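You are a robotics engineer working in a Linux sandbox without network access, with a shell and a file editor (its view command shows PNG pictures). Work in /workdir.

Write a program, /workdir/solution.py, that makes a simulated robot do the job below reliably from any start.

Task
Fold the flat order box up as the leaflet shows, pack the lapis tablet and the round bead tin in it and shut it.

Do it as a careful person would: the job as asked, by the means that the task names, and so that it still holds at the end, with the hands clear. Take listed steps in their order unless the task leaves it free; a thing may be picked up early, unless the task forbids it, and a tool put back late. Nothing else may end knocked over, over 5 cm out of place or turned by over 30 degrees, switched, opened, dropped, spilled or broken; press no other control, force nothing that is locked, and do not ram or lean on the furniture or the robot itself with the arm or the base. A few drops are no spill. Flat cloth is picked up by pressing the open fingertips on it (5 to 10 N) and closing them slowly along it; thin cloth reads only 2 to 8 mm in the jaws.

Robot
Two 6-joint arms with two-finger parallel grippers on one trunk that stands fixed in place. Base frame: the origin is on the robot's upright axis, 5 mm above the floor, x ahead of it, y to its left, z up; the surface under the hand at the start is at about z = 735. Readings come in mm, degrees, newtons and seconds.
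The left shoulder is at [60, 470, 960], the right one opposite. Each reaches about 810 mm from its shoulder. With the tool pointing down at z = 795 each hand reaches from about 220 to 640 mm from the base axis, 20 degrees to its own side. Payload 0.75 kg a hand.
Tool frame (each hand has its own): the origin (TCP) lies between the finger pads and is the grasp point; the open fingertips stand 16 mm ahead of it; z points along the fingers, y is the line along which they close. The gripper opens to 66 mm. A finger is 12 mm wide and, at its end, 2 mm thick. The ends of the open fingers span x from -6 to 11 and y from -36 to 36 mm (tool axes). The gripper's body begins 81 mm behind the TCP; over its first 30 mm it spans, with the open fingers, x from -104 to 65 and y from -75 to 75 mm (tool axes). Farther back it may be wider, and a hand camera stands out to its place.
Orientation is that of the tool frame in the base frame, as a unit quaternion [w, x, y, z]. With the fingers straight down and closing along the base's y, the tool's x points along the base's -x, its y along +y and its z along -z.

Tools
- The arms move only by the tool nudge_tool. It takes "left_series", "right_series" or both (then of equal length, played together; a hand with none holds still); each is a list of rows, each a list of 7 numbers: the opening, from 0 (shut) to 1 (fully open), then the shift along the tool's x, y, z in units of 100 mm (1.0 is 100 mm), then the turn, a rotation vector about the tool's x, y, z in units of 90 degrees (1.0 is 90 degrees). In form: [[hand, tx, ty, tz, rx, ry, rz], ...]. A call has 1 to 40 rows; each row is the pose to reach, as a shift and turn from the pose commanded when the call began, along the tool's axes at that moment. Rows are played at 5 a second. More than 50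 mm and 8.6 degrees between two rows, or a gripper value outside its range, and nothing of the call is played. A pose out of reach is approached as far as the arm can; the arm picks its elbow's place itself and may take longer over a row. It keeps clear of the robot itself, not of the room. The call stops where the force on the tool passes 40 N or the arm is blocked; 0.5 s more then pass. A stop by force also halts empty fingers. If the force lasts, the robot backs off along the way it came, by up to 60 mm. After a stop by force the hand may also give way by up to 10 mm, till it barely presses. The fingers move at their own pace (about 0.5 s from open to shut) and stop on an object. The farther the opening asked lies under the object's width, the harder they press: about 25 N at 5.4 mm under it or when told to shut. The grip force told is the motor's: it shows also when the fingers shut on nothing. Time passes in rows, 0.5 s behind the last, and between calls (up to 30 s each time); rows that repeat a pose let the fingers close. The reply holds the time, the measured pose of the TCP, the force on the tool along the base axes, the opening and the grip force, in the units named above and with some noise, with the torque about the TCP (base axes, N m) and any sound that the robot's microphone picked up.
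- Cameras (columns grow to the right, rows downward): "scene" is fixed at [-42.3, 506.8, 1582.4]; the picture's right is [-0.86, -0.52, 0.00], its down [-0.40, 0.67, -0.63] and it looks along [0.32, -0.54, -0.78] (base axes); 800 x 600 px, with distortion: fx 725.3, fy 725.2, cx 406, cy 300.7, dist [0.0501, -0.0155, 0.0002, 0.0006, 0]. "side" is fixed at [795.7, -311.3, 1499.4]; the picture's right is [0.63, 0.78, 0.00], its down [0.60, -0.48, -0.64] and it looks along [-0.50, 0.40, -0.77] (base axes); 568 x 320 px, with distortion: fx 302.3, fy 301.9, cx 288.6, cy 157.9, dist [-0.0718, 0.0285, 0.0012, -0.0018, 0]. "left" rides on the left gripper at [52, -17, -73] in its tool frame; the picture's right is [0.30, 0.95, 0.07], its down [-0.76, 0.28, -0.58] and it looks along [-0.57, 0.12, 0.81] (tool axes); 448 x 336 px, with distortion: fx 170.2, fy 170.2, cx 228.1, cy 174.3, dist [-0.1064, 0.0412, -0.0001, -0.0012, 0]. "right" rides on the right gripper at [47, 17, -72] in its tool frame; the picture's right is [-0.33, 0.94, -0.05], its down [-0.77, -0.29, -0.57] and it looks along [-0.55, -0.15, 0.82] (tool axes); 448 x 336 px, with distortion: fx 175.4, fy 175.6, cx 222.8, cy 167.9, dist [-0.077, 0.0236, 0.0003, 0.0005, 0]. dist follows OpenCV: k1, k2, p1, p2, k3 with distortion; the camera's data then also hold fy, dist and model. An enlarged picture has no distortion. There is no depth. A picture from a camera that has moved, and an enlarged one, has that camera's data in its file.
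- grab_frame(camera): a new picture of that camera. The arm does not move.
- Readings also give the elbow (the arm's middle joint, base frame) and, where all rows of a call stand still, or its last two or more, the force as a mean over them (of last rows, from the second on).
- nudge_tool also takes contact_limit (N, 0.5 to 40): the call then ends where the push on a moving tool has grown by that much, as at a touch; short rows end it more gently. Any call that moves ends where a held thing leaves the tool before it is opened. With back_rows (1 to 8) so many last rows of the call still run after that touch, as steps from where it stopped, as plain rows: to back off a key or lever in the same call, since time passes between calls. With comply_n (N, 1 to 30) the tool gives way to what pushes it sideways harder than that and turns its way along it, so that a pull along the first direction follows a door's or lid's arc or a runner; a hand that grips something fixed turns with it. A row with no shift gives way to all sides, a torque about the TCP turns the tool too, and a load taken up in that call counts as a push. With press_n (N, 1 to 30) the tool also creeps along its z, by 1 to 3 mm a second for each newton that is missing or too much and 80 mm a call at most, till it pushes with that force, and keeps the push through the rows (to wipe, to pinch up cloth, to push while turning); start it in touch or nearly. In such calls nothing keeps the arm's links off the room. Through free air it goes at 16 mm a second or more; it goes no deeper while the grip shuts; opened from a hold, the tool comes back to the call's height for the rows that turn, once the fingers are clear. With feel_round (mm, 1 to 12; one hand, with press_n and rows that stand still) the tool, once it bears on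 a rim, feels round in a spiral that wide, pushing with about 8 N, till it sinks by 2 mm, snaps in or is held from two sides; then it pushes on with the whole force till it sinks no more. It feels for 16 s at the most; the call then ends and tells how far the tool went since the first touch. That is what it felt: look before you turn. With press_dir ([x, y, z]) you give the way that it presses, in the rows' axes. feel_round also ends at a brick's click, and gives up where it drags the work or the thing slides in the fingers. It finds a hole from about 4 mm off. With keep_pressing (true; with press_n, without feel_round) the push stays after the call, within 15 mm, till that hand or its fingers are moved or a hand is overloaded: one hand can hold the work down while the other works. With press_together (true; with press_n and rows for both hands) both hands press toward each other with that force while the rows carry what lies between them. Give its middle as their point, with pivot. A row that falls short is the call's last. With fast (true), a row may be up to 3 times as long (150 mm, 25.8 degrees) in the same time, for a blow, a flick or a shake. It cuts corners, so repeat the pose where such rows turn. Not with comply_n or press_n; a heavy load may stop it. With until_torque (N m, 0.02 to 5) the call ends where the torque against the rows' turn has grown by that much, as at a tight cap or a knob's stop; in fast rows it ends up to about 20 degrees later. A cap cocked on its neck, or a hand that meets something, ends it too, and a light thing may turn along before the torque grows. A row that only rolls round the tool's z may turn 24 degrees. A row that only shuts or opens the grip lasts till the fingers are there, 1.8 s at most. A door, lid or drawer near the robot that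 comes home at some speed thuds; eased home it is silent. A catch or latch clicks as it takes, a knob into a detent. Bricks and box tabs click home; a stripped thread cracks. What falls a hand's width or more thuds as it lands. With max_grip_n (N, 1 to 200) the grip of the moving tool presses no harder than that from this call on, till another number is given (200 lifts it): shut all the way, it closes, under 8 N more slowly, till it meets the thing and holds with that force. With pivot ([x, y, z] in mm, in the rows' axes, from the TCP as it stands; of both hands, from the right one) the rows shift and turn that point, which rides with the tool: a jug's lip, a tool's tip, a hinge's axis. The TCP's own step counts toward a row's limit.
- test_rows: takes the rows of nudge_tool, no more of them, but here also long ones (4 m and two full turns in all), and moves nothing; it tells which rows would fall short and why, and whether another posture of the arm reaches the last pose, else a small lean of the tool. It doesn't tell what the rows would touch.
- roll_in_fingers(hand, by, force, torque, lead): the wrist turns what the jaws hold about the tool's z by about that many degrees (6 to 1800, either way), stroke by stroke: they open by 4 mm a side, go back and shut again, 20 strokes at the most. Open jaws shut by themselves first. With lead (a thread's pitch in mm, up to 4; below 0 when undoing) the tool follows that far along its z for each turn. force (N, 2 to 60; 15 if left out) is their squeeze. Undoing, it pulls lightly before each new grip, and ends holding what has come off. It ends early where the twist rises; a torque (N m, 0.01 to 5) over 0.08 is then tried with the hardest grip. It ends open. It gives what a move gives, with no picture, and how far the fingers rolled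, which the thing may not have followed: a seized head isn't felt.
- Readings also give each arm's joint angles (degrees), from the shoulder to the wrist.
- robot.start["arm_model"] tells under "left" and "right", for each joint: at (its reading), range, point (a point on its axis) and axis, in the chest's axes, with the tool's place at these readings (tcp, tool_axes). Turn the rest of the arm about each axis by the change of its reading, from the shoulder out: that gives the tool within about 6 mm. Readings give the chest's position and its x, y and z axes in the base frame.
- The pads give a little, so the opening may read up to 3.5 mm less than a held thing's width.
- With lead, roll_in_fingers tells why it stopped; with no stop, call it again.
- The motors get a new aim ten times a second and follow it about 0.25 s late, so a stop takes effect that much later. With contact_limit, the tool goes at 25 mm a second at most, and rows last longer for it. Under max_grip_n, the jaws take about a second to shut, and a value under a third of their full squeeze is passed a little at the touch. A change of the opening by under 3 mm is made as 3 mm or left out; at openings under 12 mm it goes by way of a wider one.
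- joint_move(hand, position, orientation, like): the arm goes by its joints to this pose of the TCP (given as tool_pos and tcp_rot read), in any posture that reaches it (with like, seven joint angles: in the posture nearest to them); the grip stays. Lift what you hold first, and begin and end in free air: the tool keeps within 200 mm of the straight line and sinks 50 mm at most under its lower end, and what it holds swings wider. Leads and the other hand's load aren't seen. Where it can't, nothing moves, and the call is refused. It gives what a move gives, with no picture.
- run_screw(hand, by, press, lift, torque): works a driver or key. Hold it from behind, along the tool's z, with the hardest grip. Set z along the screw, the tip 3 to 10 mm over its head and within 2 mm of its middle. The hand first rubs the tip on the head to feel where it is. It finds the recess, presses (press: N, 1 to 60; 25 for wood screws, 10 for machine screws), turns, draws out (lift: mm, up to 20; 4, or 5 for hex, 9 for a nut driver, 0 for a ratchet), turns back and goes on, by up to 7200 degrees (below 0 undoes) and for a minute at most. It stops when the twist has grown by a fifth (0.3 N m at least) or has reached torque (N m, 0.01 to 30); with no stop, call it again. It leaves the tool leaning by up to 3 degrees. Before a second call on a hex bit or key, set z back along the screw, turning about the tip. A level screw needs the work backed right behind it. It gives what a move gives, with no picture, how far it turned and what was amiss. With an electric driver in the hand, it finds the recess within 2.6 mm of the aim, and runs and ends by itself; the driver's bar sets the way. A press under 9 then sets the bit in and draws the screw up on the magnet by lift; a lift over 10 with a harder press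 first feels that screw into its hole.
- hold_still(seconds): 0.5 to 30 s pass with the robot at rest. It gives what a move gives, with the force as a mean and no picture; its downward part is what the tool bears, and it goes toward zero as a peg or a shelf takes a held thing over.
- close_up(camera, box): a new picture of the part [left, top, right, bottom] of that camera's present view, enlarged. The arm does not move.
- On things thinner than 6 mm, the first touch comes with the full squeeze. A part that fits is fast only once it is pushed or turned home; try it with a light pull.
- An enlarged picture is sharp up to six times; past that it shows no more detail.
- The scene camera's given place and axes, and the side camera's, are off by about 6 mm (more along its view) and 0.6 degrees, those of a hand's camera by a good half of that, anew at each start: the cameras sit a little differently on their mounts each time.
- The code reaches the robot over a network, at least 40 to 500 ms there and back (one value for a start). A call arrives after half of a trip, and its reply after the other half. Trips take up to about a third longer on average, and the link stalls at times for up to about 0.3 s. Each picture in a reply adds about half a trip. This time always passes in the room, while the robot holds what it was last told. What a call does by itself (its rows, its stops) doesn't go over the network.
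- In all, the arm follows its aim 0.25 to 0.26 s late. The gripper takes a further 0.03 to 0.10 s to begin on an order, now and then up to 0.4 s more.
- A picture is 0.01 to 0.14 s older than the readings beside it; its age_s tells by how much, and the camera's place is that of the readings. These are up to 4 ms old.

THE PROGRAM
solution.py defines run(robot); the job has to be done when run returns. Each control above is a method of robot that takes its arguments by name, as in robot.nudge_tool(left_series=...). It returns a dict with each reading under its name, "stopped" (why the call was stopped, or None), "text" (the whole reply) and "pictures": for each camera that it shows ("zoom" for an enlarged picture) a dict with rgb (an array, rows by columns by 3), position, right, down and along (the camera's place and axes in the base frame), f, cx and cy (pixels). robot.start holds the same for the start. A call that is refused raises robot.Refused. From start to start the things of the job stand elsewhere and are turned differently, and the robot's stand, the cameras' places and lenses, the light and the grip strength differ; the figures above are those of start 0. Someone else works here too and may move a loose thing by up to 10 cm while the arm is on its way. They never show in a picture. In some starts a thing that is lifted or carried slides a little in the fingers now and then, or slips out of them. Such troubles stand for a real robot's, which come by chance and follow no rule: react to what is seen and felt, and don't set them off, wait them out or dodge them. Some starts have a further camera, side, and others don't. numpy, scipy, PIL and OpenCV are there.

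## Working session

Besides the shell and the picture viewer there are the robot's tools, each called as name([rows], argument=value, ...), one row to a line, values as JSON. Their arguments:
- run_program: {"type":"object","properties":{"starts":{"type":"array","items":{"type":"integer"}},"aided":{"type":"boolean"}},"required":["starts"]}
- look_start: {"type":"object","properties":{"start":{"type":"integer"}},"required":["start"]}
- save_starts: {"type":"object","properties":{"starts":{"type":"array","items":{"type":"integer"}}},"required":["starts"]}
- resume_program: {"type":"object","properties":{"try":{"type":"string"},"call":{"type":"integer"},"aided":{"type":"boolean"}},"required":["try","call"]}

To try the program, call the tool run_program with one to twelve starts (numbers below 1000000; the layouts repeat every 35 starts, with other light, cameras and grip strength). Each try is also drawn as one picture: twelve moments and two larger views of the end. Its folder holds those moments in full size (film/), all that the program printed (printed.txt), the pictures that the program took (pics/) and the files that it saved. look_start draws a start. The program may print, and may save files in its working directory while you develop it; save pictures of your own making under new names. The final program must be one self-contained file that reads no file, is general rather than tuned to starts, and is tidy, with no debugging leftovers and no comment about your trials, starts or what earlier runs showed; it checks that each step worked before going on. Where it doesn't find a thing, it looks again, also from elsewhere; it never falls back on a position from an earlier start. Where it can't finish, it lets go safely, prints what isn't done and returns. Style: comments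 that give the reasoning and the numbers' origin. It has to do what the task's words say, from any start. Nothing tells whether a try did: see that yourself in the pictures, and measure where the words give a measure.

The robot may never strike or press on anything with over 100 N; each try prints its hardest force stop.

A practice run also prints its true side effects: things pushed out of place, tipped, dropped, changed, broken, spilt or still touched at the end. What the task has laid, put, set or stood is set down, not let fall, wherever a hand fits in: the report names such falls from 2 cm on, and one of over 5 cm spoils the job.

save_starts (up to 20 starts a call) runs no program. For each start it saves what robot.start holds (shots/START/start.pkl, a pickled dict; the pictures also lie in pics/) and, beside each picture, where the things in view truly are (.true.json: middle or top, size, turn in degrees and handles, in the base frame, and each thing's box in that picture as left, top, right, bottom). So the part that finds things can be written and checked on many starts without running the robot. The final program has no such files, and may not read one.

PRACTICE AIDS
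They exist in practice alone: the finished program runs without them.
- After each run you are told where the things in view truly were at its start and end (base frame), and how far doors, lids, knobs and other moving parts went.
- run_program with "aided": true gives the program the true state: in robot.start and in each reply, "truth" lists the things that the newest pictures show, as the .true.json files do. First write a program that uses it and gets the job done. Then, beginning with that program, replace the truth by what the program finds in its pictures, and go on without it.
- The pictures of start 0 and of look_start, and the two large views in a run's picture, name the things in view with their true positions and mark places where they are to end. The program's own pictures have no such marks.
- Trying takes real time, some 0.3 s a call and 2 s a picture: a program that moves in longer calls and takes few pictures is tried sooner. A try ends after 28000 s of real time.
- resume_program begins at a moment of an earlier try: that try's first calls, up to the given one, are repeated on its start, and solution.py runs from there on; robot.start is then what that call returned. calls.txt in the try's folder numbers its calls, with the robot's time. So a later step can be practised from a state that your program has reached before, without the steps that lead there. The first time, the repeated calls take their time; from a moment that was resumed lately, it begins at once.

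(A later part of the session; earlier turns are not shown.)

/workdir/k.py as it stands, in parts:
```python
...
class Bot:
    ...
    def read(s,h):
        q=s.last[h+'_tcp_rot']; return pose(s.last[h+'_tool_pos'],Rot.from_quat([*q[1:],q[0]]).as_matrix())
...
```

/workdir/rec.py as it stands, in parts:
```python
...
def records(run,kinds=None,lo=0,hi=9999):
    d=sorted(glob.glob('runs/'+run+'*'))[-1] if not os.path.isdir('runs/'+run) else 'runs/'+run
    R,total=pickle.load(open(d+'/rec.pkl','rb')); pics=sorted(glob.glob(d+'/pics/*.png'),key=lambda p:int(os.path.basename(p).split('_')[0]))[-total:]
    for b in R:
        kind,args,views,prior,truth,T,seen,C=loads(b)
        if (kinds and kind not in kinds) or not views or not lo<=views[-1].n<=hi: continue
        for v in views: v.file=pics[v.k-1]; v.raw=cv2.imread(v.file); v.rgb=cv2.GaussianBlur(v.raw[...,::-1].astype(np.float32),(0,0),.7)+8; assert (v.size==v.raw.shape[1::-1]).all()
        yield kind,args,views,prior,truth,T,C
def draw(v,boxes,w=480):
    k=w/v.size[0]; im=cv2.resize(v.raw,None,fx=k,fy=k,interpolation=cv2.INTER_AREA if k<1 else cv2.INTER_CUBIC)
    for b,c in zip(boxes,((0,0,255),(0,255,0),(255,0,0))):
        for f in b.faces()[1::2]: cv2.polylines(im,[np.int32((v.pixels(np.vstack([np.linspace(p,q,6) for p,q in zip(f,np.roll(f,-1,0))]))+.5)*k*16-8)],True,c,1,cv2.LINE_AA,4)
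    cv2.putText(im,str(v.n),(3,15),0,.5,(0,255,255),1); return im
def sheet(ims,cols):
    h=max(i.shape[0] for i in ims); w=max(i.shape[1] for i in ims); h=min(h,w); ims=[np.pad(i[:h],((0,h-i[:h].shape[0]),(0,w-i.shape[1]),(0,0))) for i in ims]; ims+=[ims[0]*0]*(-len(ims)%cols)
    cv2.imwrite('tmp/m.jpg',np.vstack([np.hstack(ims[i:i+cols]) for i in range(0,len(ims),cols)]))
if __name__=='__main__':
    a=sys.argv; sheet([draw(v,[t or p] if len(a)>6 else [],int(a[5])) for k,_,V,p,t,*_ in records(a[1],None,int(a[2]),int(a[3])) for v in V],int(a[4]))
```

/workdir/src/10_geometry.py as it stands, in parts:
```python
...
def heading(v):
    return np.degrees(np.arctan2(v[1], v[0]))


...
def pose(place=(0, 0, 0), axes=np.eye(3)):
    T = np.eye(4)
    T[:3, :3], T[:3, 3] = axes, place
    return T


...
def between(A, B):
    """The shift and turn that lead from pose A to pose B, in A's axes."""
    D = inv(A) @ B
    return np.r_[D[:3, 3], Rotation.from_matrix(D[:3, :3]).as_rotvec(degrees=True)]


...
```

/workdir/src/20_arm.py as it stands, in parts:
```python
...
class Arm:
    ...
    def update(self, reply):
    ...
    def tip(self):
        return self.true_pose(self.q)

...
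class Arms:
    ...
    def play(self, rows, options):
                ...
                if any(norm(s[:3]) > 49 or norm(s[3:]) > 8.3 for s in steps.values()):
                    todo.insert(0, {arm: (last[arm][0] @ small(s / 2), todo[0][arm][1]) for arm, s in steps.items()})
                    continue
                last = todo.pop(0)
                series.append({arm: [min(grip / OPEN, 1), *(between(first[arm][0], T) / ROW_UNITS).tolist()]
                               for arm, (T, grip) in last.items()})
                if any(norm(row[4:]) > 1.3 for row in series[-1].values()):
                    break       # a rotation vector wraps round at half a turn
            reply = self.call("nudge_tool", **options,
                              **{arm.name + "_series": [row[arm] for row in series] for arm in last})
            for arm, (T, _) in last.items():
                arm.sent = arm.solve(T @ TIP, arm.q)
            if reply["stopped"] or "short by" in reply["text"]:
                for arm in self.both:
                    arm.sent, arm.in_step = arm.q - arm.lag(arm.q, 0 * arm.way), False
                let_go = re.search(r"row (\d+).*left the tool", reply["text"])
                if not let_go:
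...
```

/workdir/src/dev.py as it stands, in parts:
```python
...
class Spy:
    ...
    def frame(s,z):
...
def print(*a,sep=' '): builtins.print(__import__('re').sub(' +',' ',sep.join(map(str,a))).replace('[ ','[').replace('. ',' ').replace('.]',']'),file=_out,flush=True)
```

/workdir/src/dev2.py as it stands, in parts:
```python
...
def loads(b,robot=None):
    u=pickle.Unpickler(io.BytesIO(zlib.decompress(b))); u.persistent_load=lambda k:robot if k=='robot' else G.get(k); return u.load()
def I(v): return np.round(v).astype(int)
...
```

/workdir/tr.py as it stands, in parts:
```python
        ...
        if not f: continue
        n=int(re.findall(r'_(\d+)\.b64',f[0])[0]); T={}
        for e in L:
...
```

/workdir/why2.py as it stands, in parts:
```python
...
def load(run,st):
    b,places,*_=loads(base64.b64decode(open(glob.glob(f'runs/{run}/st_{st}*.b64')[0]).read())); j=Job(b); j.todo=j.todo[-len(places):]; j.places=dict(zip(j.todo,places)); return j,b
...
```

run_program(starts=[1,5,11,43,19,49,3], aided=true)

```text
start 1: the program ran to its end; ended at 1175 s after 858 calls; force stops 1, the hardest at 40 N; side effects: none; picture: runs/066_start1/film.png
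truly, at the start (base frame, mm): flat order box middle [481.0, -258.0, 739.0], turned 162.0 degrees; lapis tablet middle [558.0, -57.0, 746.0], turned -32.0 degrees; flat order box inside top [480.0, -260.0, 740.0], turned 162.0 degrees; round bead tin middle [342.0, 140.0, 746.0], turned 107.0 degrees; flat order box right side middle [380.0, -226.0, 739.0], turned to -0.0 degrees (shut 90.0, open 0.0); flat order box right front ear middle [412.0, -128.0, 739.0], turned to -0.0 degrees (shut 90.0, open 0.0); flat order box right back ear middle [350.0, -321.0, 739.0], turned to 0.0 degrees (shut 90.0, open 0.0); flat order box front wall middle [512.0, -162.0, 739.0], turned to -0.0 degrees (shut 90.0, open 0.0); flat order box back wall middle [450.0, -354.0, 739.0], turned to -0.0 degrees (shut 90.0, open 0.0); flat order box wall top middle [520.0, -136.0, 739.0], turned to -0.0 degrees (shut 90.0, open 0.0); flat order box inner wall middle [528.0, -111.0, 739.0], turned to 0.0 degrees (shut 90.0, open 0.0); flat order box right lid wing middle [329.0, -419.0, 739.0], turned to 0.0 degrees (shut 90.0, open 0.0); flat order box left side middle [581.0, -291.0, 739.0], turned to -0.0 degrees (shut 90.0, open 0.0); flat order box lid middle [421.0, -445.0, 739.0], turned to 0.0 degrees (shut 90.0, open 0.0); flat order box left front ear middle [613.0, -193.0, 739.0], turned to -0.0 degrees (shut 90.0, open 0.0); flat order box left back ear middle [551.0, -386.0, 739.0], turned to 0.0 degrees (shut 90.0, open 0.0)
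truly, at the end (base frame, mm): flat order box middle [379.0, 217.0, 739.0], turned -179.0 degrees; lapis tablet middle [355.0, 192.0, 749.0], turned -84.0 degrees; flat order box inside top [379.0, 215.0, 740.0], turned -179.0 degrees; round bead tin middle [423.0, 218.0, 749.0], turned 137.0 degrees; flat order box wall top middle [378.0, 290.0, 788.0], turned to 80.1 degrees (shut 90.0, open 0.0); flat order box front wall middle [378.0, 294.0, 763.0], turned to 89.5 degrees (shut 90.0, open 0.0); flat order box inner wall middle [378.0, 286.0, 764.0], turned to 98.9 degrees (shut 90.0, open 0.0); flat order box right side middle [297.0, 215.0, 763.0], turned to 88.7 degrees (shut 90.0, open 0.0); flat order box left front ear middle [430.0, 291.0, 763.0], turned to 89.6 degrees (shut 90.0, open 0.0); flat order box left side middle [461.0, 218.0, 763.0], turned to 89.4 degrees (shut 90.0, open 0.0); flat order box right back ear middle [325.0, 136.0, 763.0], turned to 77.2 degrees (shut 90.0, open 0.0); flat order box left back ear middle [435.0, 146.0, 763.0], turned to 92.8 degrees (shut 90.0, open 0.0); flat order box back wall middle [381.0, 116.0, 742.0], turned to 8.1 degrees (shut 90.0, open 0.0); flat order box right lid wing middle [293.0, 39.0, 801.0], turned to 47.5 degrees (shut 90.0, open 0.0); flat order box lid flap middle [383.0, -12.0, 847.0], turned to 86.4 degrees (shut 90.0, open 0.0); flat order box lid middle [382.0, 35.0, 788.0], turned to 28.4 degrees (shut 90.0, open 0.0)
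truly, parts that move: flat order box right side turns from 90 (shut) to 0 (open) degrees: -0 at the start, -0 to 138.9 on the way, 88.7 at the end; flat order box right front ear turns from 90 (shut) to 0 (open) degrees: -0 at the start, -9.1 to 167.1 on the way, 89.6 at the end; flat order box right back ear turns from 90 (shut) to 0 (open) degrees: 0 at the start, -9.1 to 169.2 on the way, 77.2 at the end; flat order box front wall turns from 90 (shut) to 0 (open) degrees: -0 at the start, -0 to 90.5 on the way, 89.5 at the end; flat order box back wall turns from 90 (shut) to 0 (open) degrees: -0 at the start, -1.2 to 90.7 on the way, 8.1 at the end; flat order box wall top turns from 90 (shut) to 0 (open) degrees: -0 at the start, -0 to 97.2 on the way, 80.1 at the end; flat order box inner wall turns from 90 (shut) to 0 (open) degrees: 0 at the start, 0 to 107.7 on the way, 98.9 at the end; flat order box right lid wing turns from 90 (shut) to 0 (open) degrees: 0 at the start, 0 to 97.4 on the way, 47.5 at the end

start 5: the program ran to its end; ended at 1504 s after 986 calls; force stops 0; side effects: none; picture: runs/066_start5/film.png
truly, at the start (base frame, mm): flat order box middle [381.0, -269.0, 745.0], turned -179.0 degrees; lapis tablet middle [438.0, 49.0, 752.0], turned 157.0 degrees; flat order box inside top [381.0, -271.0, 747.0], turned -179.0 degrees; round bead tin middle [345.0, 101.0, 753.0], turned 118.0 degrees; flat order box inner wall middle [377.0, -114.0, 745.0], turned to 0.0 degrees (shut 90.0, open 0.0); flat order box wall top middle [378.0, -141.0, 745.0], turned to -0.0 degrees (shut 90.0, open 0.0); flat order box right front ear middle [273.0, -169.0, 745.0], turned to -0.0 degrees (shut 90.0, open 0.0); flat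 order box front wall middle [378.0, -168.0, 745.0], turned to -0.0 degrees (shut 90.0, open 0.0); flat order box back wall middle [383.0, -370.0, 745.0], turned to -0.0 degrees (shut 90.0, open 0.0); flat order box lid middle [386.0, -465.0, 745.0], turned to 0.0 degrees (shut 90.0, open 0.0); flat order box left front ear middle [484.0, -164.0, 745.0], turned to -0.0 degrees (shut 90.0, open 0.0); flat order box right back ear middle [278.0, -372.0, 745.0], turned to 0.0 degrees (shut 90.0, open 0.0); flat order box left back ear middle [489.0, -367.0, 745.0], turned to 0.0 degrees (shut 90.0, open 0.0); flat order box right lid wing middle [290.0, -471.0, 745.0], turned to 0.0 degrees (shut 90.0, open 0.0); flat order box left lid wing middle [481.0, -466.0, 745.0], turned to 0.0 degrees (shut 90.0, open 0.0); flat order box right side middle [275.0, -272.0, 745.0], turned to -0.0 degrees (shut 90.0, open 0.0)
truly, at the end (base frame, mm): flat order box middle [397.0, 128.0, 745.0], turned -176.0 degrees; flat order box left lid wing middle [474.0, 132.0, 780.0], turned to 87.6 degrees (shut 90.0, open 0.0); flat order box lid middle [397.0, 123.0, 798.0], turned to 85.7 degrees (shut 90.0, open 0.0); flat order box wall top middle [392.0, 201.0, 794.0], turned to 80.0 degrees (shut 90.0, open 0.0); flat order box left side middle [478.0, 133.0, 769.0], turned to 89.4 degrees (shut 90.0, open 0.0); flat order box inner wall middle [392.0, 197.0, 771.0], turned to 99.0 degrees (shut 90.0, open 0.0); flat order box front wall middle [391.0, 204.0, 769.0], turned to 89.5 degrees (shut 90.0, open 0.0); flat order box left back ear middle [456.0, 60.0, 769.0], turned to 92.8 degrees (shut 90.0, open 0.0); flat order box back wall middle [402.0, 52.0, 769.0], turned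 to 90.5 degrees (shut 90.0, open 0.0); flat order box right lid wing middle [319.0, 122.0, 780.0], turned to 87.4 degrees (shut 90.0, open 0.0); flat order box right side middle [315.0, 122.0, 769.0], turned to 88.6 degrees (shut 90.0, open 0.0); order box leaflet middle [713.0, -245.0, 876.0], turned -88.0 degrees
truly, parts that move: flat order box inner wall turns from 90 (shut) to 0 (open) degrees: 0 at the start, 0 to 107.7 on the way, 99 at the end; flat order box wall top turns from 90 (shut) to 0 (open) degrees: -0 at the start, -0 to 97.7 on the way, 80 at the end; flat order box right front ear turns from 90 (shut) to 0 (open) degrees: -0 at the start, -7.8 to 164.8 on the way, 89.8 at the end; flat order box front wall turns from 90 (shut) to 0 (open) degrees: -0 at the start, -0 to 91 on the way, 89.5 at the end; flat order box back wall turns from 90 (shut) to 0 (open) degrees: -0 at the start, -1.1 to 90.6 on the way, 90.5 at the end; flat order box lid turns from 90 (shut) to 0 (open) degrees: 0 at the start, -3.2 to 85.7 on the way, 85.7 at the end; flat order box left front ear turns from 90 (shut) to 0 (open) degrees: -0 at the start, -11 to 164.9 on the way, 90.1 at the end; flat order box right back ear turns from 90 (shut) to 0 (open) degrees: 0 at the start, -7.8 to 172 on the way, 94.6 at the end

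start 11: the program ran to its end; ended at 1080 s after 837 calls; force stops 0; side effects: none; picture: runs/066_start11/film.png
truly, at the start (base frame, mm): flat order box middle [486.0, -186.0, 741.0], turned 173.0 degrees; lapis tablet middle [602.0, 97.0, 747.0], turned -120.0 degrees; flat order box inside top [486.0, -188.0, 742.0], turned 173.0 degrees; round bead tin middle [467.0, 156.0, 748.0], turned -127.0 degrees; flat order box right side middle [381.0, -174.0, 741.0], turned to -0.0 degrees (shut 90.0, open 0.0); flat order box right back ear middle [369.0, -273.0, 741.0], turned to 0.0 degrees (shut 90.0, open 0.0); flat order box back wall middle [474.0, -286.0, 741.0], turned to -0.0 degrees (shut 90.0, open 0.0); flat order box right front ear middle [394.0, -72.0, 741.0], turned to -0.0 degrees (shut 90.0, open 0.0); flat order box right lid wing middle [368.0, -373.0, 741.0], turned to 0.0 degrees (shut 90.0, open 0.0); flat order box front wall middle [498.0, -86.0, 741.0], turned to -0.0 degrees (shut 90.0, open 0.0); flat order box lid middle [462.0, -381.0, 741.0], turned to 0.0 degrees (shut 90.0, open 0.0); flat order box wall top middle [502.0, -59.0, 741.0], turned to -0.0 degrees (shut 90.0, open 0.0); flat order box left side middle [591.0, -199.0, 741.0], turned to -0.0 degrees (shut 90.0, open 0.0); flat order box inner wall middle [505.0, -32.0, 741.0], turned to 0.0 degrees (shut 90.0, open 0.0); flat order box left back ear middle [579.0, -299.0, 741.0], turned to 0.0 degrees (shut 90.0, open 0.0); flat order box left front ear middle [603.0, -98.0, 741.0], turned to -0.0 degrees (shut 90.0, open 0.0)
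truly, at the end (base frame, mm): flat order box middle [395.0, 127.0, 741.0], turned -172.0 degrees; lapis tablet middle [366.0, 118.0, 750.0], turned -81.0 degrees; flat order box inside top [395.0, 125.0, 742.0], turned -172.0 degrees; round bead tin middle [430.0, 126.0, 751.0], turned -118.0 degrees; flat order box wall top middle [384.0, 200.0, 789.0], turned to 80.4 degrees (shut 90.0, open 0.0); flat order box lid flap middle [385.0, 193.0, 776.0], turned to 93.2 degrees (shut 90.0, open 0.0); flat order box front wall middle [384.0, 203.0, 765.0], turned to 89.5 degrees (shut 90.0, open 0.0); flat order box inner wall middle [385.0, 196.0, 766.0], turned to 98.7 degrees (shut 90.0, open 0.0); flat order box lid middle [395.0, 122.0, 792.0], turned to 86.5 degrees (shut 90.0, open 0.0); flat order box right lid wing middle [318.0, 115.0, 774.0], turned to 87.5 degrees (shut 90.0, open 0.0); flat order box right side middle [314.0, 115.0, 765.0], turned to 88.8 degrees (shut 90.0, open 0.0); flat order box left lid wing middle [472.0, 137.0, 774.0], turned to 87.5 degrees (shut 90.0, open 0.0); flat order box left side middle [476.0, 139.0, 765.0], turned to 88.8 degrees (shut 90.0, open 0.0); flat order box right back ear middle [351.0, 48.0, 765.0], turned to 93.0 degrees (shut 90.0, open 0.0); flat order box back wall middle [406.0, 51.0, 765.0], turned to 90.5 degrees (shut 90.0, open 0.0); flat order box left back ear middle [460.0, 64.0, 765.0], turned to 92.7 degrees (shut 90.0, open 0.0)
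truly, parts that move: flat order box right side turns from 90 (shut) to 0 (open) degrees: -0 at the start, -0 to 138.9 on the way, 88.8 at the end; flat order box right back ear turns from 90 (shut) to 0 (open) degrees: 0 at the start, -9 to 172 on the way, 93 at the end; flat order box back wall turns from 90 (shut) to 0 (open) degrees: -0 at the start, -1.1 to 90.6 on the way, 90.5 at the end; flat order box right front ear turns from 90 (shut) to 0 (open) degrees: -0 at the start, -9 to 163.5 on the way, 89.6 at the end; flat order box right lid wing turns from 90 (shut) to 0 (open) degrees: 0 at the start, 0 to 106.1 on the way, 87.5 at the end; flat order box front wall turns from 90 (shut) to 0 (open) degrees: -0 at the start, -0 to 90.4 on the way, 89.5 at the end; flat order box lid turns from 90 (shut) to 0 (open) degrees: 0 at the start, -3.3 to 86.5 on the way, 86.5 at the end; flat order box wall top turns from 90 (shut) to 0 (open) degrees: -0 at the start, -0 to 97.3 on the way, 80.4 at the end

start 43: the program ran to its end; ended at 1083 s after 826 calls; force stops 1, the hardest at 58 N; side effects: none; picture: runs/066_start43/film.png
truly, at the start (base frame, mm): flat order box middle [305.0, -256.0, 740.0], turned 176.0 degrees; lapis tablet middle [366.0, 41.0, 747.0], turned -147.0 degrees; flat order box inside top [305.0, -258.0, 742.0], turned 176.0 degrees; round bead tin middle [520.0, 28.0, 748.0], turned 175.0 degrees; order box leaflet middle [531.0, -321.0, 872.0], turned -97.0 degrees; flat order box inner wall middle [315.0, -101.0, 740.0], turned to 0.0 degrees (shut 90.0, open 0.0); flat order box wall top middle [314.0, -128.0, 740.0], turned to -0.0 degrees (shut 90.0, open 0.0); flat order box left lid wing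 middle [387.0, -462.0, 740.0], turned to 0.0 degrees (shut 90.0, open 0.0); flat order box left back ear middle [403.0, -363.0, 740.0], turned to 0.0 degrees (shut 90.0, open 0.0); flat order box front wall middle [312.0, -156.0, 740.0], turned to -0.0 degrees (shut 90.0, open 0.0); flat order box lid middle [292.0, -452.0, 740.0], turned to 0.0 degrees (shut 90.0, open 0.0); flat order box left front ear middle [417.0, -161.0, 740.0], turned to -0.0 degrees (shut 90.0, open 0.0); flat order box back wall middle [298.0, -357.0, 740.0], turned to -0.0 degrees (shut 90.0, open 0.0); flat order box lid flap middle [285.0, -543.0, 740.0], turned to 0.0 degrees (shut 90.0, open 0.0); flat order box right front ear middle [207.0, -147.0, 740.0], turned to -0.0 degrees (shut 90.0, open 0.0); flat order box left side middle [410.0, -263.0, 740.0], turned to -0.0 degrees (shut 90.0, open 0.0)
truly, at the end (base frame, mm): flat order box middle [462.0, 77.0, 740.0], turned -110.0 degrees; lapis tablet middle [453.0, 48.0, 750.0], turned 160.0 degrees; flat order box inside top [464.0, 76.0, 742.0], turned -110.0 degrees; round bead tin middle [479.0, 111.0, 751.0], turned 97.0 degrees; order box leaflet middle [546.0, -325.0, 872.0], turned -101.0 degrees; flat order box lid flap middle [402.0, 99.0, 810.0], turned to 85.9 degrees (shut 90.0, open 0.0); flat order box wall top middle [393.0, 102.0, 789.0], turned to 88.1 degrees (shut 90.0, open 0.0); flat order box left lid wing middle [492.0, 149.0, 791.0], turned to 87.2 degrees (shut 90.0, open 0.0); flat order box front wall middle [390.0, 103.0, 765.0], turned to 89.4 degrees (shut 90.0, open 0.0); flat order box inner wall middle [397.0, 101.0, 765.0], turned to 91.0 degrees (shut 90.0, open 0.0); flat order box left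 side middle [491.0, 153.0, 765.0], turned to 89.0 degrees (shut 90.0, open 0.0); flat order box lid middle [473.0, 73.0, 808.0], turned to 78.1 degrees (shut 90.0, open 0.0); flat order box right lid wing middle [438.0, 2.0, 791.0], turned to 87.1 degrees (shut 90.0, open 0.0); flat order box right side middle [434.0, 0.0, 765.0], turned to 89.0 degrees (shut 90.0, open 0.0); flat order box back wall middle [536.0, 49.0, 765.0], turned to 85.9 degrees (shut 90.0, open 0.0)
truly, parts that move: flat order box inner wall turns from 90 (shut) to 0 (open) degrees: 0 at the start, 0 to 104.8 on the way, 91 at the end; flat order box wall top turns from 90 (shut) to 0 (open) degrees: -0 at the start, -0.1 to 97.6 on the way, 88.1 at the end; flat order box left lid wing turns from 90 (shut) to 0 (open) degrees: 0 at the start, 0 to 108 on the way, 87.2 at the end; flat order box left back ear turns from 90 (shut) to 0 (open) degrees: 0 at the start, -5.5 to 172 on the way, 89.3 at the end; flat order box front wall turns from 90 (shut) to 0 (open) degrees: -0 at the start, -0 to 90.5 on the way, 89.4 at the end; flat order box lid turns from 90 (shut) to 0 (open) degrees: 0 at the start, -3.2 to 78.2 on the way, 78.1 at the end; flat order box left front ear turns from 90 (shut) to 0 (open) degrees: -0 at the start, -5.5 to 164.7 on the way, 89.6 at the end; flat order box back wall turns from 90 (shut) to 0 (open) degrees: -0 at the start, -1.1 to 90.6 on the way, 85.9 at the end

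start 19: the program ran to its end; ended at 874 s after 684 calls; force stops 0; side effects: none; picture: runs/066_start19/film.png
truly, at the start (base frame, mm): flat order box middle [390.0, -166.0, 732.0], turned -177.0 degrees; lapis tablet middle [496.0, 13.0, 740.0], turned 144.0 degrees; flat order box inside top [390.0, -168.0, 734.0], turned -177.0 degrees; round bead tin middle [283.0, 75.0, 740.0], turned -143.0 degrees; flat order box inner wall middle [381.0, -11.0, 732.0], turned to 0.0 degrees (shut 90.0, open 0.0); flat order box wall top middle [382.0, -38.0, 732.0], turned to -0.0 degrees (shut 90.0, open 0.0); flat order box back wall middle [396.0, -267.0, 732.0], turned to -0.0 degrees (shut 90.0, open 0.0); flat order box right side middle [284.0, -173.0, 732.0], turned to -0.0 degrees (shut 90.0, open 0.0); flat order box right back ear middle [290.0, -273.0, 732.0], turned to 0.0 degrees (shut 90.0, open 0.0); flat order box front wall middle [384.0, -66.0, 732.0], turned to -0.0 degrees (shut 90.0, open 0.0); flat order box right front ear middle [278.0, -70.0, 732.0], turned to -0.0 degrees (shut 90.0, open 0.0); flat order box left side middle [495.0, -160.0, 732.0], turned to -0.0 degrees (shut 90.0, open 0.0); flat order box left back ear middle [501.0, -260.0, 732.0], turned to 0.0 degrees (shut 90.0, open 0.0); flat order box lid middle [401.0, -362.0, 732.0], turned to 0.0 degrees (shut 90.0, open 0.0); flat order box left front ear middle [489.0, -58.0, 732.0], turned to -0.0 degrees (shut 90.0, open 0.0); flat order box right lid wing middle [307.0, -371.0, 732.0], turned to 0.0 degrees (shut 90.0, open 0.0)
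truly, at the end (base frame, mm): flat order box middle [393.0, 115.0, 732.0], turned -172.0 degrees; lapis tablet middle [364.0, 107.0, 743.0], turned -81.0 degrees; flat order box inside top [394.0, 113.0, 734.0], turned -172.0 degrees; round bead tin middle [427.0, 115.0, 743.0], turned -133.0 degrees; flat order box wall top middle [383.0, 188.0, 781.0], turned to 79.9 degrees (shut 90.0, open 0.0); flat order box front wall middle [382.0, 191.0, 756.0], turned to 89.5 degrees (shut 90.0, open 0.0); flat order box lid flap middle [384.0, 180.0, 768.0], turned to 90.9 degrees (shut 90.0, open 0.0); flat order box inner wall middle [383.0, 184.0, 758.0], turned to 99.1 degrees (shut 90.0, open 0.0); flat order box lid middle [394.0, 109.0, 784.0], turned to 88.6 degrees (shut 90.0, open 0.0); flat order box right lid wing middle [317.0, 101.0, 766.0], turned to 87.4 degrees (shut 90.0, open 0.0); flat order box right side middle [312.0, 103.0, 756.0], turned to 88.7 degrees (shut 90.0, open 0.0); flat order box left lid wing middle [471.0, 124.0, 766.0], turned to 87.8 degrees (shut 90.0, open 0.0); flat order box left side middle [474.0, 127.0, 756.0], turned to 90.0 degrees (shut 90.0, open 0.0); flat order box right back ear middle [349.0, 36.0, 757.0], turned to 93.7 degrees (shut 90.0, open 0.0); flat order box back wall middle [405.0, 39.0, 756.0], turned to 88.7 degrees (shut 90.0, open 0.0); flat order box left back ear middle [458.0, 52.0, 756.0], turned to 93.4 degrees (shut 90.0, open 0.0)
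truly, parts that move: flat order box inner wall turns from 90 (shut) to 0 (open) degrees: 0 at the start, 0 to 107.9 on the way, 99.1 at the end; flat order box wall top turns from 90 (shut) to 0 (open) degrees: -0 at the start, -0.1 to 97.8 on the way, 79.9 at the end; flat order box back wall turns from 90 (shut) to 0 (open) degrees: -0 at the start, -1.2 to 90.7 on the way, 88.7 at the end; flat order box right side turns from 90 (shut) to 0 (open) degrees: -0 at the start, -0 to 138.8 on the way, 88.7 at the end; flat order box right back ear turns from 90 (shut) to 0 (open) degrees: 0 at the start, -9 to 169.4 on the way, 93.7 at the end; flat order box front wall turns from 90 (shut) to 0 (open) degrees: -0 at the start, -0 to 90.5 on the way, 89.5 at the end; flat order box right front ear turns from 90 (shut) to 0 (open) degrees: -0 at the start, -9 to 164.6 on the way, 89.6 at the end; flat order box left side turns from 90 (shut) to 0 (open) degrees: -0 at the start, -0 to 139.2 on the way, 90 at the end

start 49: the program ran to its end; ended at 1178 s after 846 calls; force stops 0; side effects: none; picture: runs/066_start49/film.png
truly, at the start (base frame, mm): flat order box middle [473.0, -55.0, 750.0], turned -159.0 degrees; lapis tablet middle [364.0, 221.0, 756.0], turned 82.0 degrees; flat order box inside top [473.0, -56.0, 751.0], turned -159.0 degrees; round bead tin middle [405.0, 351.0, 758.0], turned 166.0 degrees; flat order box right side middle [374.0, -93.0, 750.0], turned to -0.0 degrees (shut 90.0, open 0.0); flat order box right front ear middle [337.0, 3.0, 750.0], turned to -0.0 degrees (shut 90.0, open 0.0); flat order box front wall middle [436.0, 39.0, 750.0], turned to -0.0 degrees (shut 90.0, open 0.0); flat order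 box wall top middle [426.0, 65.0, 750.0], turned to -0.0 degrees (shut 90.0, open 0.0); flat order box right back ear middle [410.0, -186.0, 750.0], turned to 0.0 degrees (shut 90.0, open 0.0); flat order box inner wall middle [417.0, 90.0, 750.0], turned to 0.0 degrees (shut 90.0, open 0.0); flat order box back wall middle [509.0, -149.0, 750.0], turned to -0.0 degrees (shut 90.0, open 0.0); flat order box left side middle [571.0, -17.0, 750.0], turned to -0.0 degrees (shut 90.0, open 0.0); flat order box left front ear middle [534.0, 79.0, 750.0], turned to -0.0 degrees (shut 90.0, open 0.0); flat order box right lid wing middle [455.0, -275.0, 750.0], turned to 0.0 degrees (shut 90.0, open 0.0); flat order box left back ear middle [607.0, -110.0, 750.0], turned to 0.0 degrees (shut 90.0, open 0.0); flat order box lid middle [543.0, -238.0, 750.0], turned to 0.0 degrees (shut 90.0, open 0.0)
truly, at the end (base frame, mm): flat order box middle [403.0, 114.0, 750.0], turned -170.0 degrees; lapis tablet middle [372.0, 105.0, 759.0], turned 104.0 degrees; flat order box inside top [404.0, 112.0, 751.0], turned -170.0 degrees; round bead tin middle [446.0, 106.0, 761.0], turned 171.0 degrees; flat order box wall top middle [391.0, 187.0, 799.0], turned to 79.8 degrees (shut 90.0, open 0.0); flat order box front wall middle [391.0, 190.0, 774.0], turned to 89.5 degrees (shut 90.0, open 0.0); flat order box inner wall middle [392.0, 183.0, 775.0], turned to 99.2 degrees (shut 90.0, open 0.0); flat order box left front ear middle [443.0, 195.0, 775.0], turned to 89.8 degrees (shut 90.0, open 0.0); flat order box right side middle [323.0, 101.0, 774.0], turned to 89.2 degrees (shut 90.0, open 0.0); flat order box right lid wing middle [331.0, -8.0, 861.0], turned to 36.2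 degrees (shut 90.0, open 0.0); flat order box left side middle [484.0, 128.0, 774.0], turned to 88.6 degrees (shut 90.0, open 0.0); flat order box lid flap middle [421.0, 6.0, 932.0], turned to 85.7 degrees (shut 90.0, open 0.0); flat order box lid middle [423.0, -3.0, 857.0], turned to 33.6 degrees (shut 90.0, open 0.0); flat order box right back ear middle [361.0, 34.0, 774.0], turned to 91.9 degrees (shut 90.0, open 0.0); flat order box left lid wing middle [504.0, 27.0, 862.0], turned to 64.3 degrees (shut 90.0, open 0.0); flat order box left back ear middle [470.0, 52.0, 774.0], turned to 92.3 degrees (shut 90.0, open 0.0)
truly, parts that move: flat order box right side turns from 90 (shut) to 0 (open) degrees: -0 at the start, -0 to 137.7 on the way, 89.2 at the end; flat order box right front ear turns from 90 (shut) to 0 (open) degrees: -0 at the start, -6.7 to 164.6 on the way, 89.6 at the end; flat order box front wall turns from 90 (shut) to 0 (open) degrees: -0 at the start, -0 to 90.5 on the way, 89.5 at the end; flat order box wall top turns from 90 (shut) to 0 (open) degrees: -0 at the start, -0 to 97.6 on the way, 79.8 at the end; flat order box right back ear turns from 90 (shut) to 0 (open) degrees: 0 at the start, -6.7 to 172 on the way, 91.9 at the end; flat order box inner wall turns from 90 (shut) to 0 (open) degrees: 0 at the start, 0 to 109.1 on the way, 99.2 at the end; flat order box back wall turns from 90 (shut) to 0 (open) degrees: -0 at the start, -1.2 to 90.6 on the way, 48.3 at the end; flat order box left side turns from 90 (shut) to 0 (open) degrees: -0 at the start, -0 to 134.5 on the way, 88.6 at the end

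start 3: the program ran to its end; ended at 1269 s after 814 calls; force stops 1, the hardest at 40 N; side effects: none; picture: runs/066_start3/film.png
truly, at the start (base frame, mm): flat order box middle [468.0, -221.0, 751.0], turned 146.0 degrees; lapis tablet middle [392.0, 131.0, 758.0], turned 170.0 degrees; flat order box inside top [467.0, -222.0, 753.0], turned 146.0 degrees; round bead tin middle [287.0, 61.0, 759.0], turned 57.0 degrees; flat order box right back ear middle [324.0, -244.0, 751.0], turned to 0.0 degrees (shut 90.0, open 0.0); flat order box right lid wing middle [276.0, -331.0, 751.0], turned to 0.0 degrees (shut 90.0, open 0.0); flat order box back wall middle [411.0, -304.0, 751.0], turned to -0.0 degrees (shut 90.0, open 0.0); flat order box right side middle [381.0, -161.0, 751.0], turned to 0.0 degrees (shut 90.0, open 0.0); flat order box lid middle [357.0, -383.0, 751.0], turned to 0.0 degrees (shut 90.0, open 0.0); flat order box left back ear middle [498.0, -363.0, 751.0], turned to 0.0 degrees (shut 90.0, open 0.0); flat order box lid flap middle [305.0, -458.0, 751.0], turned to 0.0 degrees (shut 90.0, open 0.0); flat order box left lid wing middle [434.0, -439.0, 751.0], turned to 0.0 degrees (shut 90.0, open 0.0); flat order box right front ear middle [439.0, -77.0, 751.0], turned to -0.0 degrees (shut 90.0, open 0.0); flat order box left side middle [555.0, -281.0, 751.0], turned to -0.0 degrees (shut 90.0, open 0.0); flat order box front wall middle [525.0, -138.0, 751.0], turned to -0.0 degrees (shut 90.0, open 0.0); flat order box wall top middle [540.0, -115.0, 751.0], turned to -0.0 degrees (shut 90.0, open 0.0)
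truly, at the end (base frame, mm): flat order box middle [398.0, 128.0, 751.0], turned -170.0 degrees; lapis tablet middle [371.0, 117.0, 761.0], turned 100.0 degrees; flat order box inside top [398.0, 126.0, 753.0], turned -170.0 degrees; round bead tin middle [440.0, 128.0, 762.0], turned 64.0 degrees; flat order box wall top middle [386.0, 200.0, 800.0], turned to 79.8 degrees (shut 90.0, open 0.0); flat order box front wall middle [385.0, 203.0, 776.0], turned to 89.5 degrees (shut 90.0, open 0.0); flat order box lid flap middle [387.0, 193.0, 781.0], turned to 90.0 degrees (shut 90.0, open 0.0); flat order box inner wall middle [386.0, 196.0, 777.0], turned to 99.2 degrees (shut 90.0, open 0.0); flat order box lid middle [399.0, 122.0, 800.0], turned to 90.0 degrees (shut 90.0, open 0.0); flat order box right lid wing middle [322.0, 112.0, 782.0], turned to 87.6 degrees (shut 90.0, open 0.0); flat order box right side middle [317.0, 114.0, 776.0], turned to 88.9 degrees (shut 90.0, open 0.0); flat order box left lid wing middle [475.0, 139.0, 782.0], turned to 87.8 degrees (shut 90.0, open 0.0); flat order box left side middle [478.0, 142.0, 776.0], turned to 90.0 degrees (shut 90.0, open 0.0); flat order box right back ear middle [356.0, 50.0, 776.0], turned to 97.0 degrees (shut 90.0, open 0.0); flat order box back wall middle [411.0, 52.0, 776.0], turned to 89.4 degrees (shut 90.0, open 0.0); flat order box left back ear middle [464.0, 71.0, 775.0], turned to 103.2 degrees (shut 90.0, open 0.0)
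truly, parts that move: flat order box right back ear turns from 90 (shut) to 0 (open) degrees: 0 at the start, -9.7 to 172 on the way, 97 at the end; flat order box right lid wing turns from 90 (shut) to 0 (open) degrees: 0 at the start, 0 to 107.4 on the way, 87.6 at the end; flat order box back wall turns from 90 (shut) to 0 (open) degrees: -0 at the start, -1.1 to 90.8 on the way, 89.4 at the end; flat order box right side turns from 90 (shut) to 0 (open) degrees: 0 at the start, 0 to 139.2 on the way, 88.9 at the end; flat order box lid turns from 90 (shut) to 0 (open) degrees: 0 at the start, -3.2 to 90 on the way, 90 at the end; flat order box left back ear turns from 90 (shut) to 0 (open) degrees: 0 at the start, -22.4 to 172 on the way, 103.2 at the end; flat order box lid flap turns from 90 (shut) to 0 (open) degrees: 0 at the start, 0 to 148.6 on the way, 90 at the end; flat order box left lid wing turns from 90 (shut) to 0 (open) degrees: 0 at the start, 0 to 113.2 on the way, 87.8 at the end
```

```bash
cd /workdir && cat > o.sh <<'E'
# o.sh run [width] : compact outs
for d in $(ls -d runs/$1*); do echo "== $d"; grep -v '^ [0-9]' $d/out.txt | grep -v 'held thing left' | sed -E 's/the force on the tool passed its limit at//; s/\(the readings.*//; s/ (tab|tin)\[-?[0-4] -?[0-4]\](-?[0-3])?//g; s/ cal\[[^]]*\]z-?[0-9]//g; s/True[0-4f]*( |$)//g; s/( ![^ ]*)(\1)+/\1/g; s/; the commanded.*//' | cut -c1-${2:-200} | tr '\n' '|'; echo; done
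E
bash o.sh 066
```

```text
== runs/066_start1
46 survey: |112 -: tin[-1 5] rake no tablet rake tab[-2 6]-1 tab[-3 6]2 |214 Ls: Ls85 Lf-7 Lb-7 to[442 -172]-18 to[423 -130]-19 to[416 -118]-19 m86/85 |267 Rs: Rs82 to[417 9]0 m81/82 |300 Rb: Rb94 m96/94 |333 Lb: Lb93 m93/93 |362 Rf: Rf85 m87/85 |393 Lf: Lf87 m87/87 | # 472 heard: click, click|487 F: |516 Bk: Bk9 m32/30,0/0 |560 Lw: Lw52 to[407 114]-0 m56/52 e4|593 Rw: Rw48 m50/48 e3|628 Fl: Bk12 Fl86 m88/86 e4|701 packing: to[400 115]15 tin[2 5] |lid: the box is not to be seen|751 look err [7.2 1.3 -89.4]|751 Lid FAILED: Bk46 Lid21 !Lid79/21,Rw88/48,Lw88/52 e179|755 look err [7.2 1.3 -89.4]| # 761 stopped in row 3 (left hand):  40 N |lid: the box is not to be seen|784 look err [-5.6 -33.6 89.5]|784 Lid FAILED: Bk8 Lid31 Lw50 !Lid79/21,Rw88/48,Lw88/52 !Bk90/8,Rw88/48,Lw88/50 e179|794 look err [-3.9 -26.2 90.2]| # 801 left hand out of reach, approached as far as the arm can: row 24 (row 24: the arm can't take that pose from this posture; short by|lid: a hand was stopped|815 look err [6 -21.5 -21.2]|815 Lid FAILED: !Bk90/8,Rw88/48,Lw88/50 !Bk90/9,Rw88/48,Lw88/50 e180|lid: the box is not to be seen|833 look err [6 -21.5 -21.2]|833 Lid FAILED: !Bk90/9,Rw88/48,Lw88/50 e42|841 look err [6 -21.5 -21.2]|858 look err [0.8 -51.2 1.8]|lid: the right hand has no way through|858 TROUBLE the lid does not come right: Rb77 !Bk90/9,Rw88/48,Lw88/50 !Bk90/8,Rw88/48,Lw88/50 to[385 166]3 e51|end 1172 s cpu 127|
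== runs/066_start11
40 survey: |92 -: rake |158 Ls: Ls82 to[454 -119]-9 m84/82 |203 Rs: Rs82 to[415 10]0 m81/82 |235 Rb: Rb94 m96/94 |267 Lb: Lb93 m96/93 |300 Rf: Rf86 m86/86 |331 Lf: Lf86 m88/86 | # 413 heard: click, click|428 F: |460 Bk FAILED: Bk9 Lid-3 m26/29,0/0 |468 Bk FAILED: |497 Bk FAILED: m26/30,0/0 |505 Bk FAILED: |538 Bk: m32/31,0/0 |589 Lw: Lid0 Lw53 to[403 109]-1 m58/53 e4|624 Rw FAILED: Rw4 m9/4 e4|636 Rw FAILED: Bk13 m3/4 |659 look err [0.7 5.2 0.1]|662 Rw: Rw49 m50/49 e5|698 Fl: Fl85 m88/85 e5|787 packing: to[401 114]15 e3|835 Lid: Bk90 Lid86 Rw88 Lw88 Fl93 m88/85,88/85 |end 1080 s cpu 79|
== runs/066_start19
40 survey: |80 -:-4 |124 Ls: Ls82 to[398 -124]3 m84/82 |175 Rs: Rs82 to[416 10]-0 m81/82 |205 Rb: Rb94 m94/94 |236 Lb: Lb94 m94/94 |265 Rf: Rf86 m86/86 |296 Lf: Lf87 m88/87 | # 375 heard: click, click|392 F: |424 Bk: Bk9 Lid-3 m32/30,0/0 |466 Lw: Lid0 Lw51 to[405 113]-1 m56/51 e4|497 Rw FAILED: m4/0 e4|509 Rw FAILED: Bk13 m2/0 e3|531 Rw: Rw48 m46/48 e4|566 Fl: Fl87 m88/87 e5|636 packing: to[400 113]14 tab[0 7]1 |682 Lid: Bk89 Lid89 Rw87 Lw88 Fl91 m88/86,88/88 |end 874 s cpu 63|
== runs/066_start3
40 survey: tab[-6 1]-6 tab[-1 5]-2 |82 -: tin[-3 5] |185 Ls: Ls85 Lf-9 Lb-9 to[430 -141]-40 to[415 -116]-41 to[418 -113]-41 to[412 -106]-41 m86/85 |236 Rs: Rs82 to[418 10]0 m82/82 |273 Rb: Rb97 m100/97 | # 303 stopped in row 7 (left hand):  40 N |far back ear: a hand was stopped|319 Lb: Ls78 Lb104 m96/104 |348 Rf: Rf84 m84/84 |384 Lf: Ls82 Lf87 m87/87 | # 463 heard: click, click|478 F: e3|510 Bk: Bk9 Lid-3 m32/30,0/0 |556 Lw: Lid0 Lw52 to[406 113]-1 m54/52 e3|592 Rw: Rw46 m46/46 e4|625 Fl: Bk13 Fl86 m90/86 e4|694 packing: to[402 116]14 |739 look err [7.6 -0.5 -7.4]|lid: the right arm cannot reach [73 62 21 -2 76 3]|751 Lid FAILED: Bk48 Lid29 !Rw88/37 m40/37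,88/85 !Rw88/46,Lw88/52 m40/46,88/52 !Lw88/52 e15|778 look err [2.6 5.3 0 ]|812 Lid: Bk89 Lid90 Rw88 Lw88 Fl90 !Lw87/52 to[400 115]15 !Lw87/52 m88/86,88/88 e6|end 1268 s cpu 83|
== runs/066_start43
46 survey: |117 -: rake |218 Ls: Ls81 to[292 -139]-5 to[290 -82]-7 to[291 -78]-7 True0f0f41111321001195011010 m87/81 e5|267 Rs: Rs84 to[399 49]-20 m84/84 |303 Rb: Rb94 m96/94 |353 Lb: Lb94 to[385 29]-20 m96/94 |383 Rf: Rf87 m86/87 |413 Lf: Lf86 m84/86 | # 495 heard: click, click|510 F: |545 Bk: Bk9 Lid-3 m32/30,0/0 |593 Lw: Lid0 Lw53 to[394 114]-10 m54/53 |639 Rw: Bk13 Rw46 to[391 109]-1 m46/46 e5|671 Fl: Fl87 m90/87 e4|743 packing: to[372 114]5 |802 look err [-1.8 -3.4 179.9]|802 Lid FAILED: Bk87 Lid76 Rw87 Lw87 m88/87,88/88 e360|812 look err [-2.7 -4 180 ]|812 Lid FAILED: e360|816 look err [-0.4 -2.1 -179.9]| # 817 stopped in row 3 (left hand):  58 N |lid: the left hand met something|826 look err [-2.4 -2.2 179.8]|826 Lid: Lb89 T88 I91 e360|end 1082 s cpu 107|
== runs/066_start49
40 survey: True0f0f113112222051212 |63 -: |139 Ls: Ls80 to[392 -106]22 to[386 -112]22 True0f0f114112222051212111312212 m84/80 e3|191 Rs: Rs82 to[447 9]0 m80/82 |224 Rb: Rb92 m93/92 |256 Lb: Lb93 m94/93 |291 Rf: Rf85 m86/85 |324 Lf: Lf86 m88/86 | # 414 heard: click, click|429 F: to[414 9]-1 |461 Bk: Bk10 Lid-3 m32/30,0/0 |510 Lw: Lid0 Lw52 to[406 112]-1 m50/52 e3|563 Rw: Bk12 Rw47 to[406 108]9 m48/47 e4|599 Fl: Fl88 m92/88 e4|654 packing: Bk15 |lid: the left arm cannot reach [-20 72 18 -50 103 75]|696 look err [-0.1 21.1 0.1]|696 Lid FAILED: Bk82 Lid25 Rw40 Lw64 !Rw88/40 m40/40,88/84 e21|lid: the left arm cannot reach [-22 69 24 -49 104 80]|764 look err [1.2 16.4 0.4]|764 Lid FAILED: Lid32 !Lw88/64 to[406 108]9 !Lw88/64 !Rw88/36 m40/36,88/85 !Rw88/38 m40/38,88/86 !Lid6/32 e16|lid: the hands have no room|788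 Lid FAILED: Bk48 !Lid5/32,Lw87/64 !Lid6/32,Lw87/64 to[405 111]9 !Lw87/64 |lid: the box is not to be seen|830 look err [7.2 -0.2 -0.1]|830 Lid FAILED: Rw36 !Lw87/64 !Bk71/49,Lid7/34,Rw88/36,Lw87/64 e7|lid: the hands have no room|846 TROUBLE the lid does not come right: !Lid6/34,Rw88/36,Lw87/64 !Lid7/34,Rw88/36,Lw87/64 to[405 109]9 e3|end 1177 s cpu 91|
== runs/066_start5
47 survey: |88 -:-4 |169 Ls: Ls83 to[342 -192]-1 to[330 -174]-1 False0f0f0011021021 m84/83 |218 Rs: Rs82 to[418 10]0 m81/82 |253 Rb: Rb95 m94/95 |286 Lb: Lb93 m98/93 |318 Rf: Rf84 m84/84 |351 Lf: Lf86 m84/86 | # 457 heard: click, click|472 F: !T52/80 |506 Bk: Bk10 Lid-3 m32/30,0/0 e3|556 Lw: Lid0 Lw53 to[406 116]-0 m54/53 e3|591 Rw FAILED: Bk12 m-3/0 e4|604 Rw FAILED: m2/0 |633 Rw: Rw47 m48/47 e4|669 Fl: Fl87 m88/87 e5|741 packing: Bk16 to[403 114]14 tab[-2 5]-1 |787 look err [5.7 -1.7 -8.4]|lid: the left arm cannot reach [-20 68 27 -50 104 83]|799 Lid FAILED: Bk47 Lid26 Lw48 !Rw88/40 m40/40,88/84 !Rw88/47,Lw88/48 m40/47,88/48 !Bk90/47,Lw88/48 e17|lid: the box is not to be seen|904 Lid FAILED: !Bk90/47,Lw88/48 to[376 145]-0 !Bk90/47,Lw88/48 to[387 136]4 !Bk90/47,Lw88/48 !Bk90/46,Lw88/48 to[394 130]6 !Bk90/46,Lw88/48 to[398 129]8 !Bk90/46,Lw88/48 to[401 126]9 !Lw88/48 e4|954 Lid FAILED: Bk90 Lid86 Rw87 Lw88 Fl94 !Lw88/48 m88/86,88/87 !Lid36/86 e3|962 Lid FAILED: !Lid30/86 e3|lid: the box is not to be seen|978 Lid FAILED: !Lid30/86 e3|lid: the box is not to be seen|986 TROUBLE the lid does not come right: |end 1500 s cpu 107|
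```

```bash
cd /workdir && export OMP_NUM_THREADS=1 OPENBLAS_NUM_THREADS=1 && cat > sh.py <<'E'
# hand tips in the box frame during a step: sh.py run work n
from rec import *
def bench(run,work):
    f=glob.glob(f'runs/{run}/st_{work}_*.b64')[0]; return loads(base64.b64decode(open(f).read())),int(re.findall(r'_(\d+)\.b64',f)[0])
if __name__=='__main__':
  for run in sys.argv[3:]:
    (B,_,C,*_),n0=bench(run,sys.argv[1]); L=pickle.load(open(f'runs/{run}/log.pkl','rb')); R=[(V[-1].n,t,p) for k,a,V,p,t,T,C in records(run,['look'],n0)]
    print(run,n0,I(B.box.frame[:2,3]),round(heading(B.box.frame[:,0])),[(n,I(between(B.box.frame,t.frame)[[0,1,5]]).tolist()) for n,t,p in R[:4] if t]); fr=R[1][1].frame; last={}
    for e in L:
        if R[1][0]+3<e['n']<=R[1][0]+int(sys.argv[2]) and e['call']=='nudge_tool':
            o=''
            for a in B.arms.both:
                a.update(e); p=I((inv(fr)@a.tip@pose([0,a.width/2*(a.side<0),0]))[:3,3])
                if norm(p-last.get(a,0))>1.5: o+=f" {a.name[0]}{p.tolist()}".replace(', ',','); last[a]=p
            print(o,end=';')
    print()
E
python3 sh.py lid 17 066_start1 066_start3 066_start5 066_start49 066_start11 066_start19 066_start43 && python3 - <<'E'
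from sh import *
ims=[]
for s in (1,3,5,49,19):
    run=f'066_start{s}'; _,n0=bench(run,'lid'); k,a,V,p,t,T,C=list(records(run,['look'],n0,n0+40))[2]; ims+=[draw(v,[],330) for v in V]
sheet(ims,4)
E
```

```text
066_start1 705 [399 111] 15 [(709, [0, -1, 0]), (717, [0, -1, 0]), (751, [-56, 55, -11])]
 l[0,76,49] r[-53,-209,53]; r[-52,-37,208]; r[-100,-11,117]; l[122,13,99]; l[122,-1,119] r[-103,-25,132]; l[83,-1,121] r[-74,-3,121];;; l[60,-11,123] r[-51,-19,122]; l[60,13,81] r[-43,4,107]; l[127,21,81] r[-104,4,105];
066_start3 698 [401 116] 14 [(702, [-1, 0, 0]), (708, [-1, 0, 0]), (721, [-2, 11, -7]), (739, [-46, 69, -19])]
 l[0,74,50] r[-103,-8,117]; l[121,14,100]; l[121,0,117] r[-106,-24,131]; l[78,0,119] r[-76,-2,121]; l[79,22,83] r[-73,21,93]; l[126,21,82] r[-106,5,106];
066_start5 745 [403 114] 14 [(749, [0, -2, 0]), (757, [0, -2, 0]), (771, [-2, 6, -13]), (787, [-33, 51, -22])]
 l[1,76,51] r[-59,-33,208]; r[-103,-9,118]; l[118,11,100] r[-104,-8,117]; l[117,-1,114] r[-107,-23,135]; l[77,-2,121] r[-78,-2,123]; l[78,22,85] r[-77,21,93]; l[124,19,85] r[-109,4,106];
066_start49 658 [407 113] 10 [(662, [0, -1, 0]), (670, [0, -1, 0]), (684, [1, 8, -15]), (696, [-4, -11, -15])]
 l[0,76,52] r[-54,-34,210]; r[-103,-8,119]; l[119,12,102]; l[120,0,119] r[-104,-24,132]; l[76,1,119] r[-73,-2,124]; l[78,24,85] r[-71,22,95]; l[126,21,84] r[-103,4,107];
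066_start11 793 [399 114] 15 [(797, [-1, -1, 0]), (803, [-1, -1, 0]), (818, [-2, 5, -4]), (835, [-1, 12, -7])]
 l[1,75,51] r[-54,-207,56]; r[-53,-34,209]; r[-102,-8,120]; l[121,13,100]; l[123,-2,127] r[-107,-24,131]; l[74,-3,122] r[-71,-3,124]; l[71,20,80] r[-64,14,93]; l[126,21,82] r[-106,4,108];
066_start19 640 [401 111] 14 [(644, [1, -1, 0]), (652, [1, -1, 0]), (665, [0, -2, -3]), (682, [2, 4, -5])]
 l[0,76,51] r[-104,-7,117]; l[120,14,101]; l[120,2,116] r[-105,-22,133]; l[74,-1,118] r[-73,-3,124]; l[70,19,82] r[-65,15,90]; l[125,21,83] r[-104,4,106];
066_start43 747 [370 114] 5 [(751, [0, 0, 0]), (758, [0, 0, 0]), (781, [50, -12, 8]), (802, [82, -38, 64])]
 l[2,72,53] r[-55,-235,56]; r[-55,-210,55]; r[-54,-38,206]; r[-103,-10,116]; l[121,9,99]; l[121,-6,121] r[-104,-24,131]; l[81,-2,121] r[-79,-2,120];; l[80,-1,122];; l[81,19,92] r[-75,21,93]; l[125,18,84] r[-105,3,104];
```

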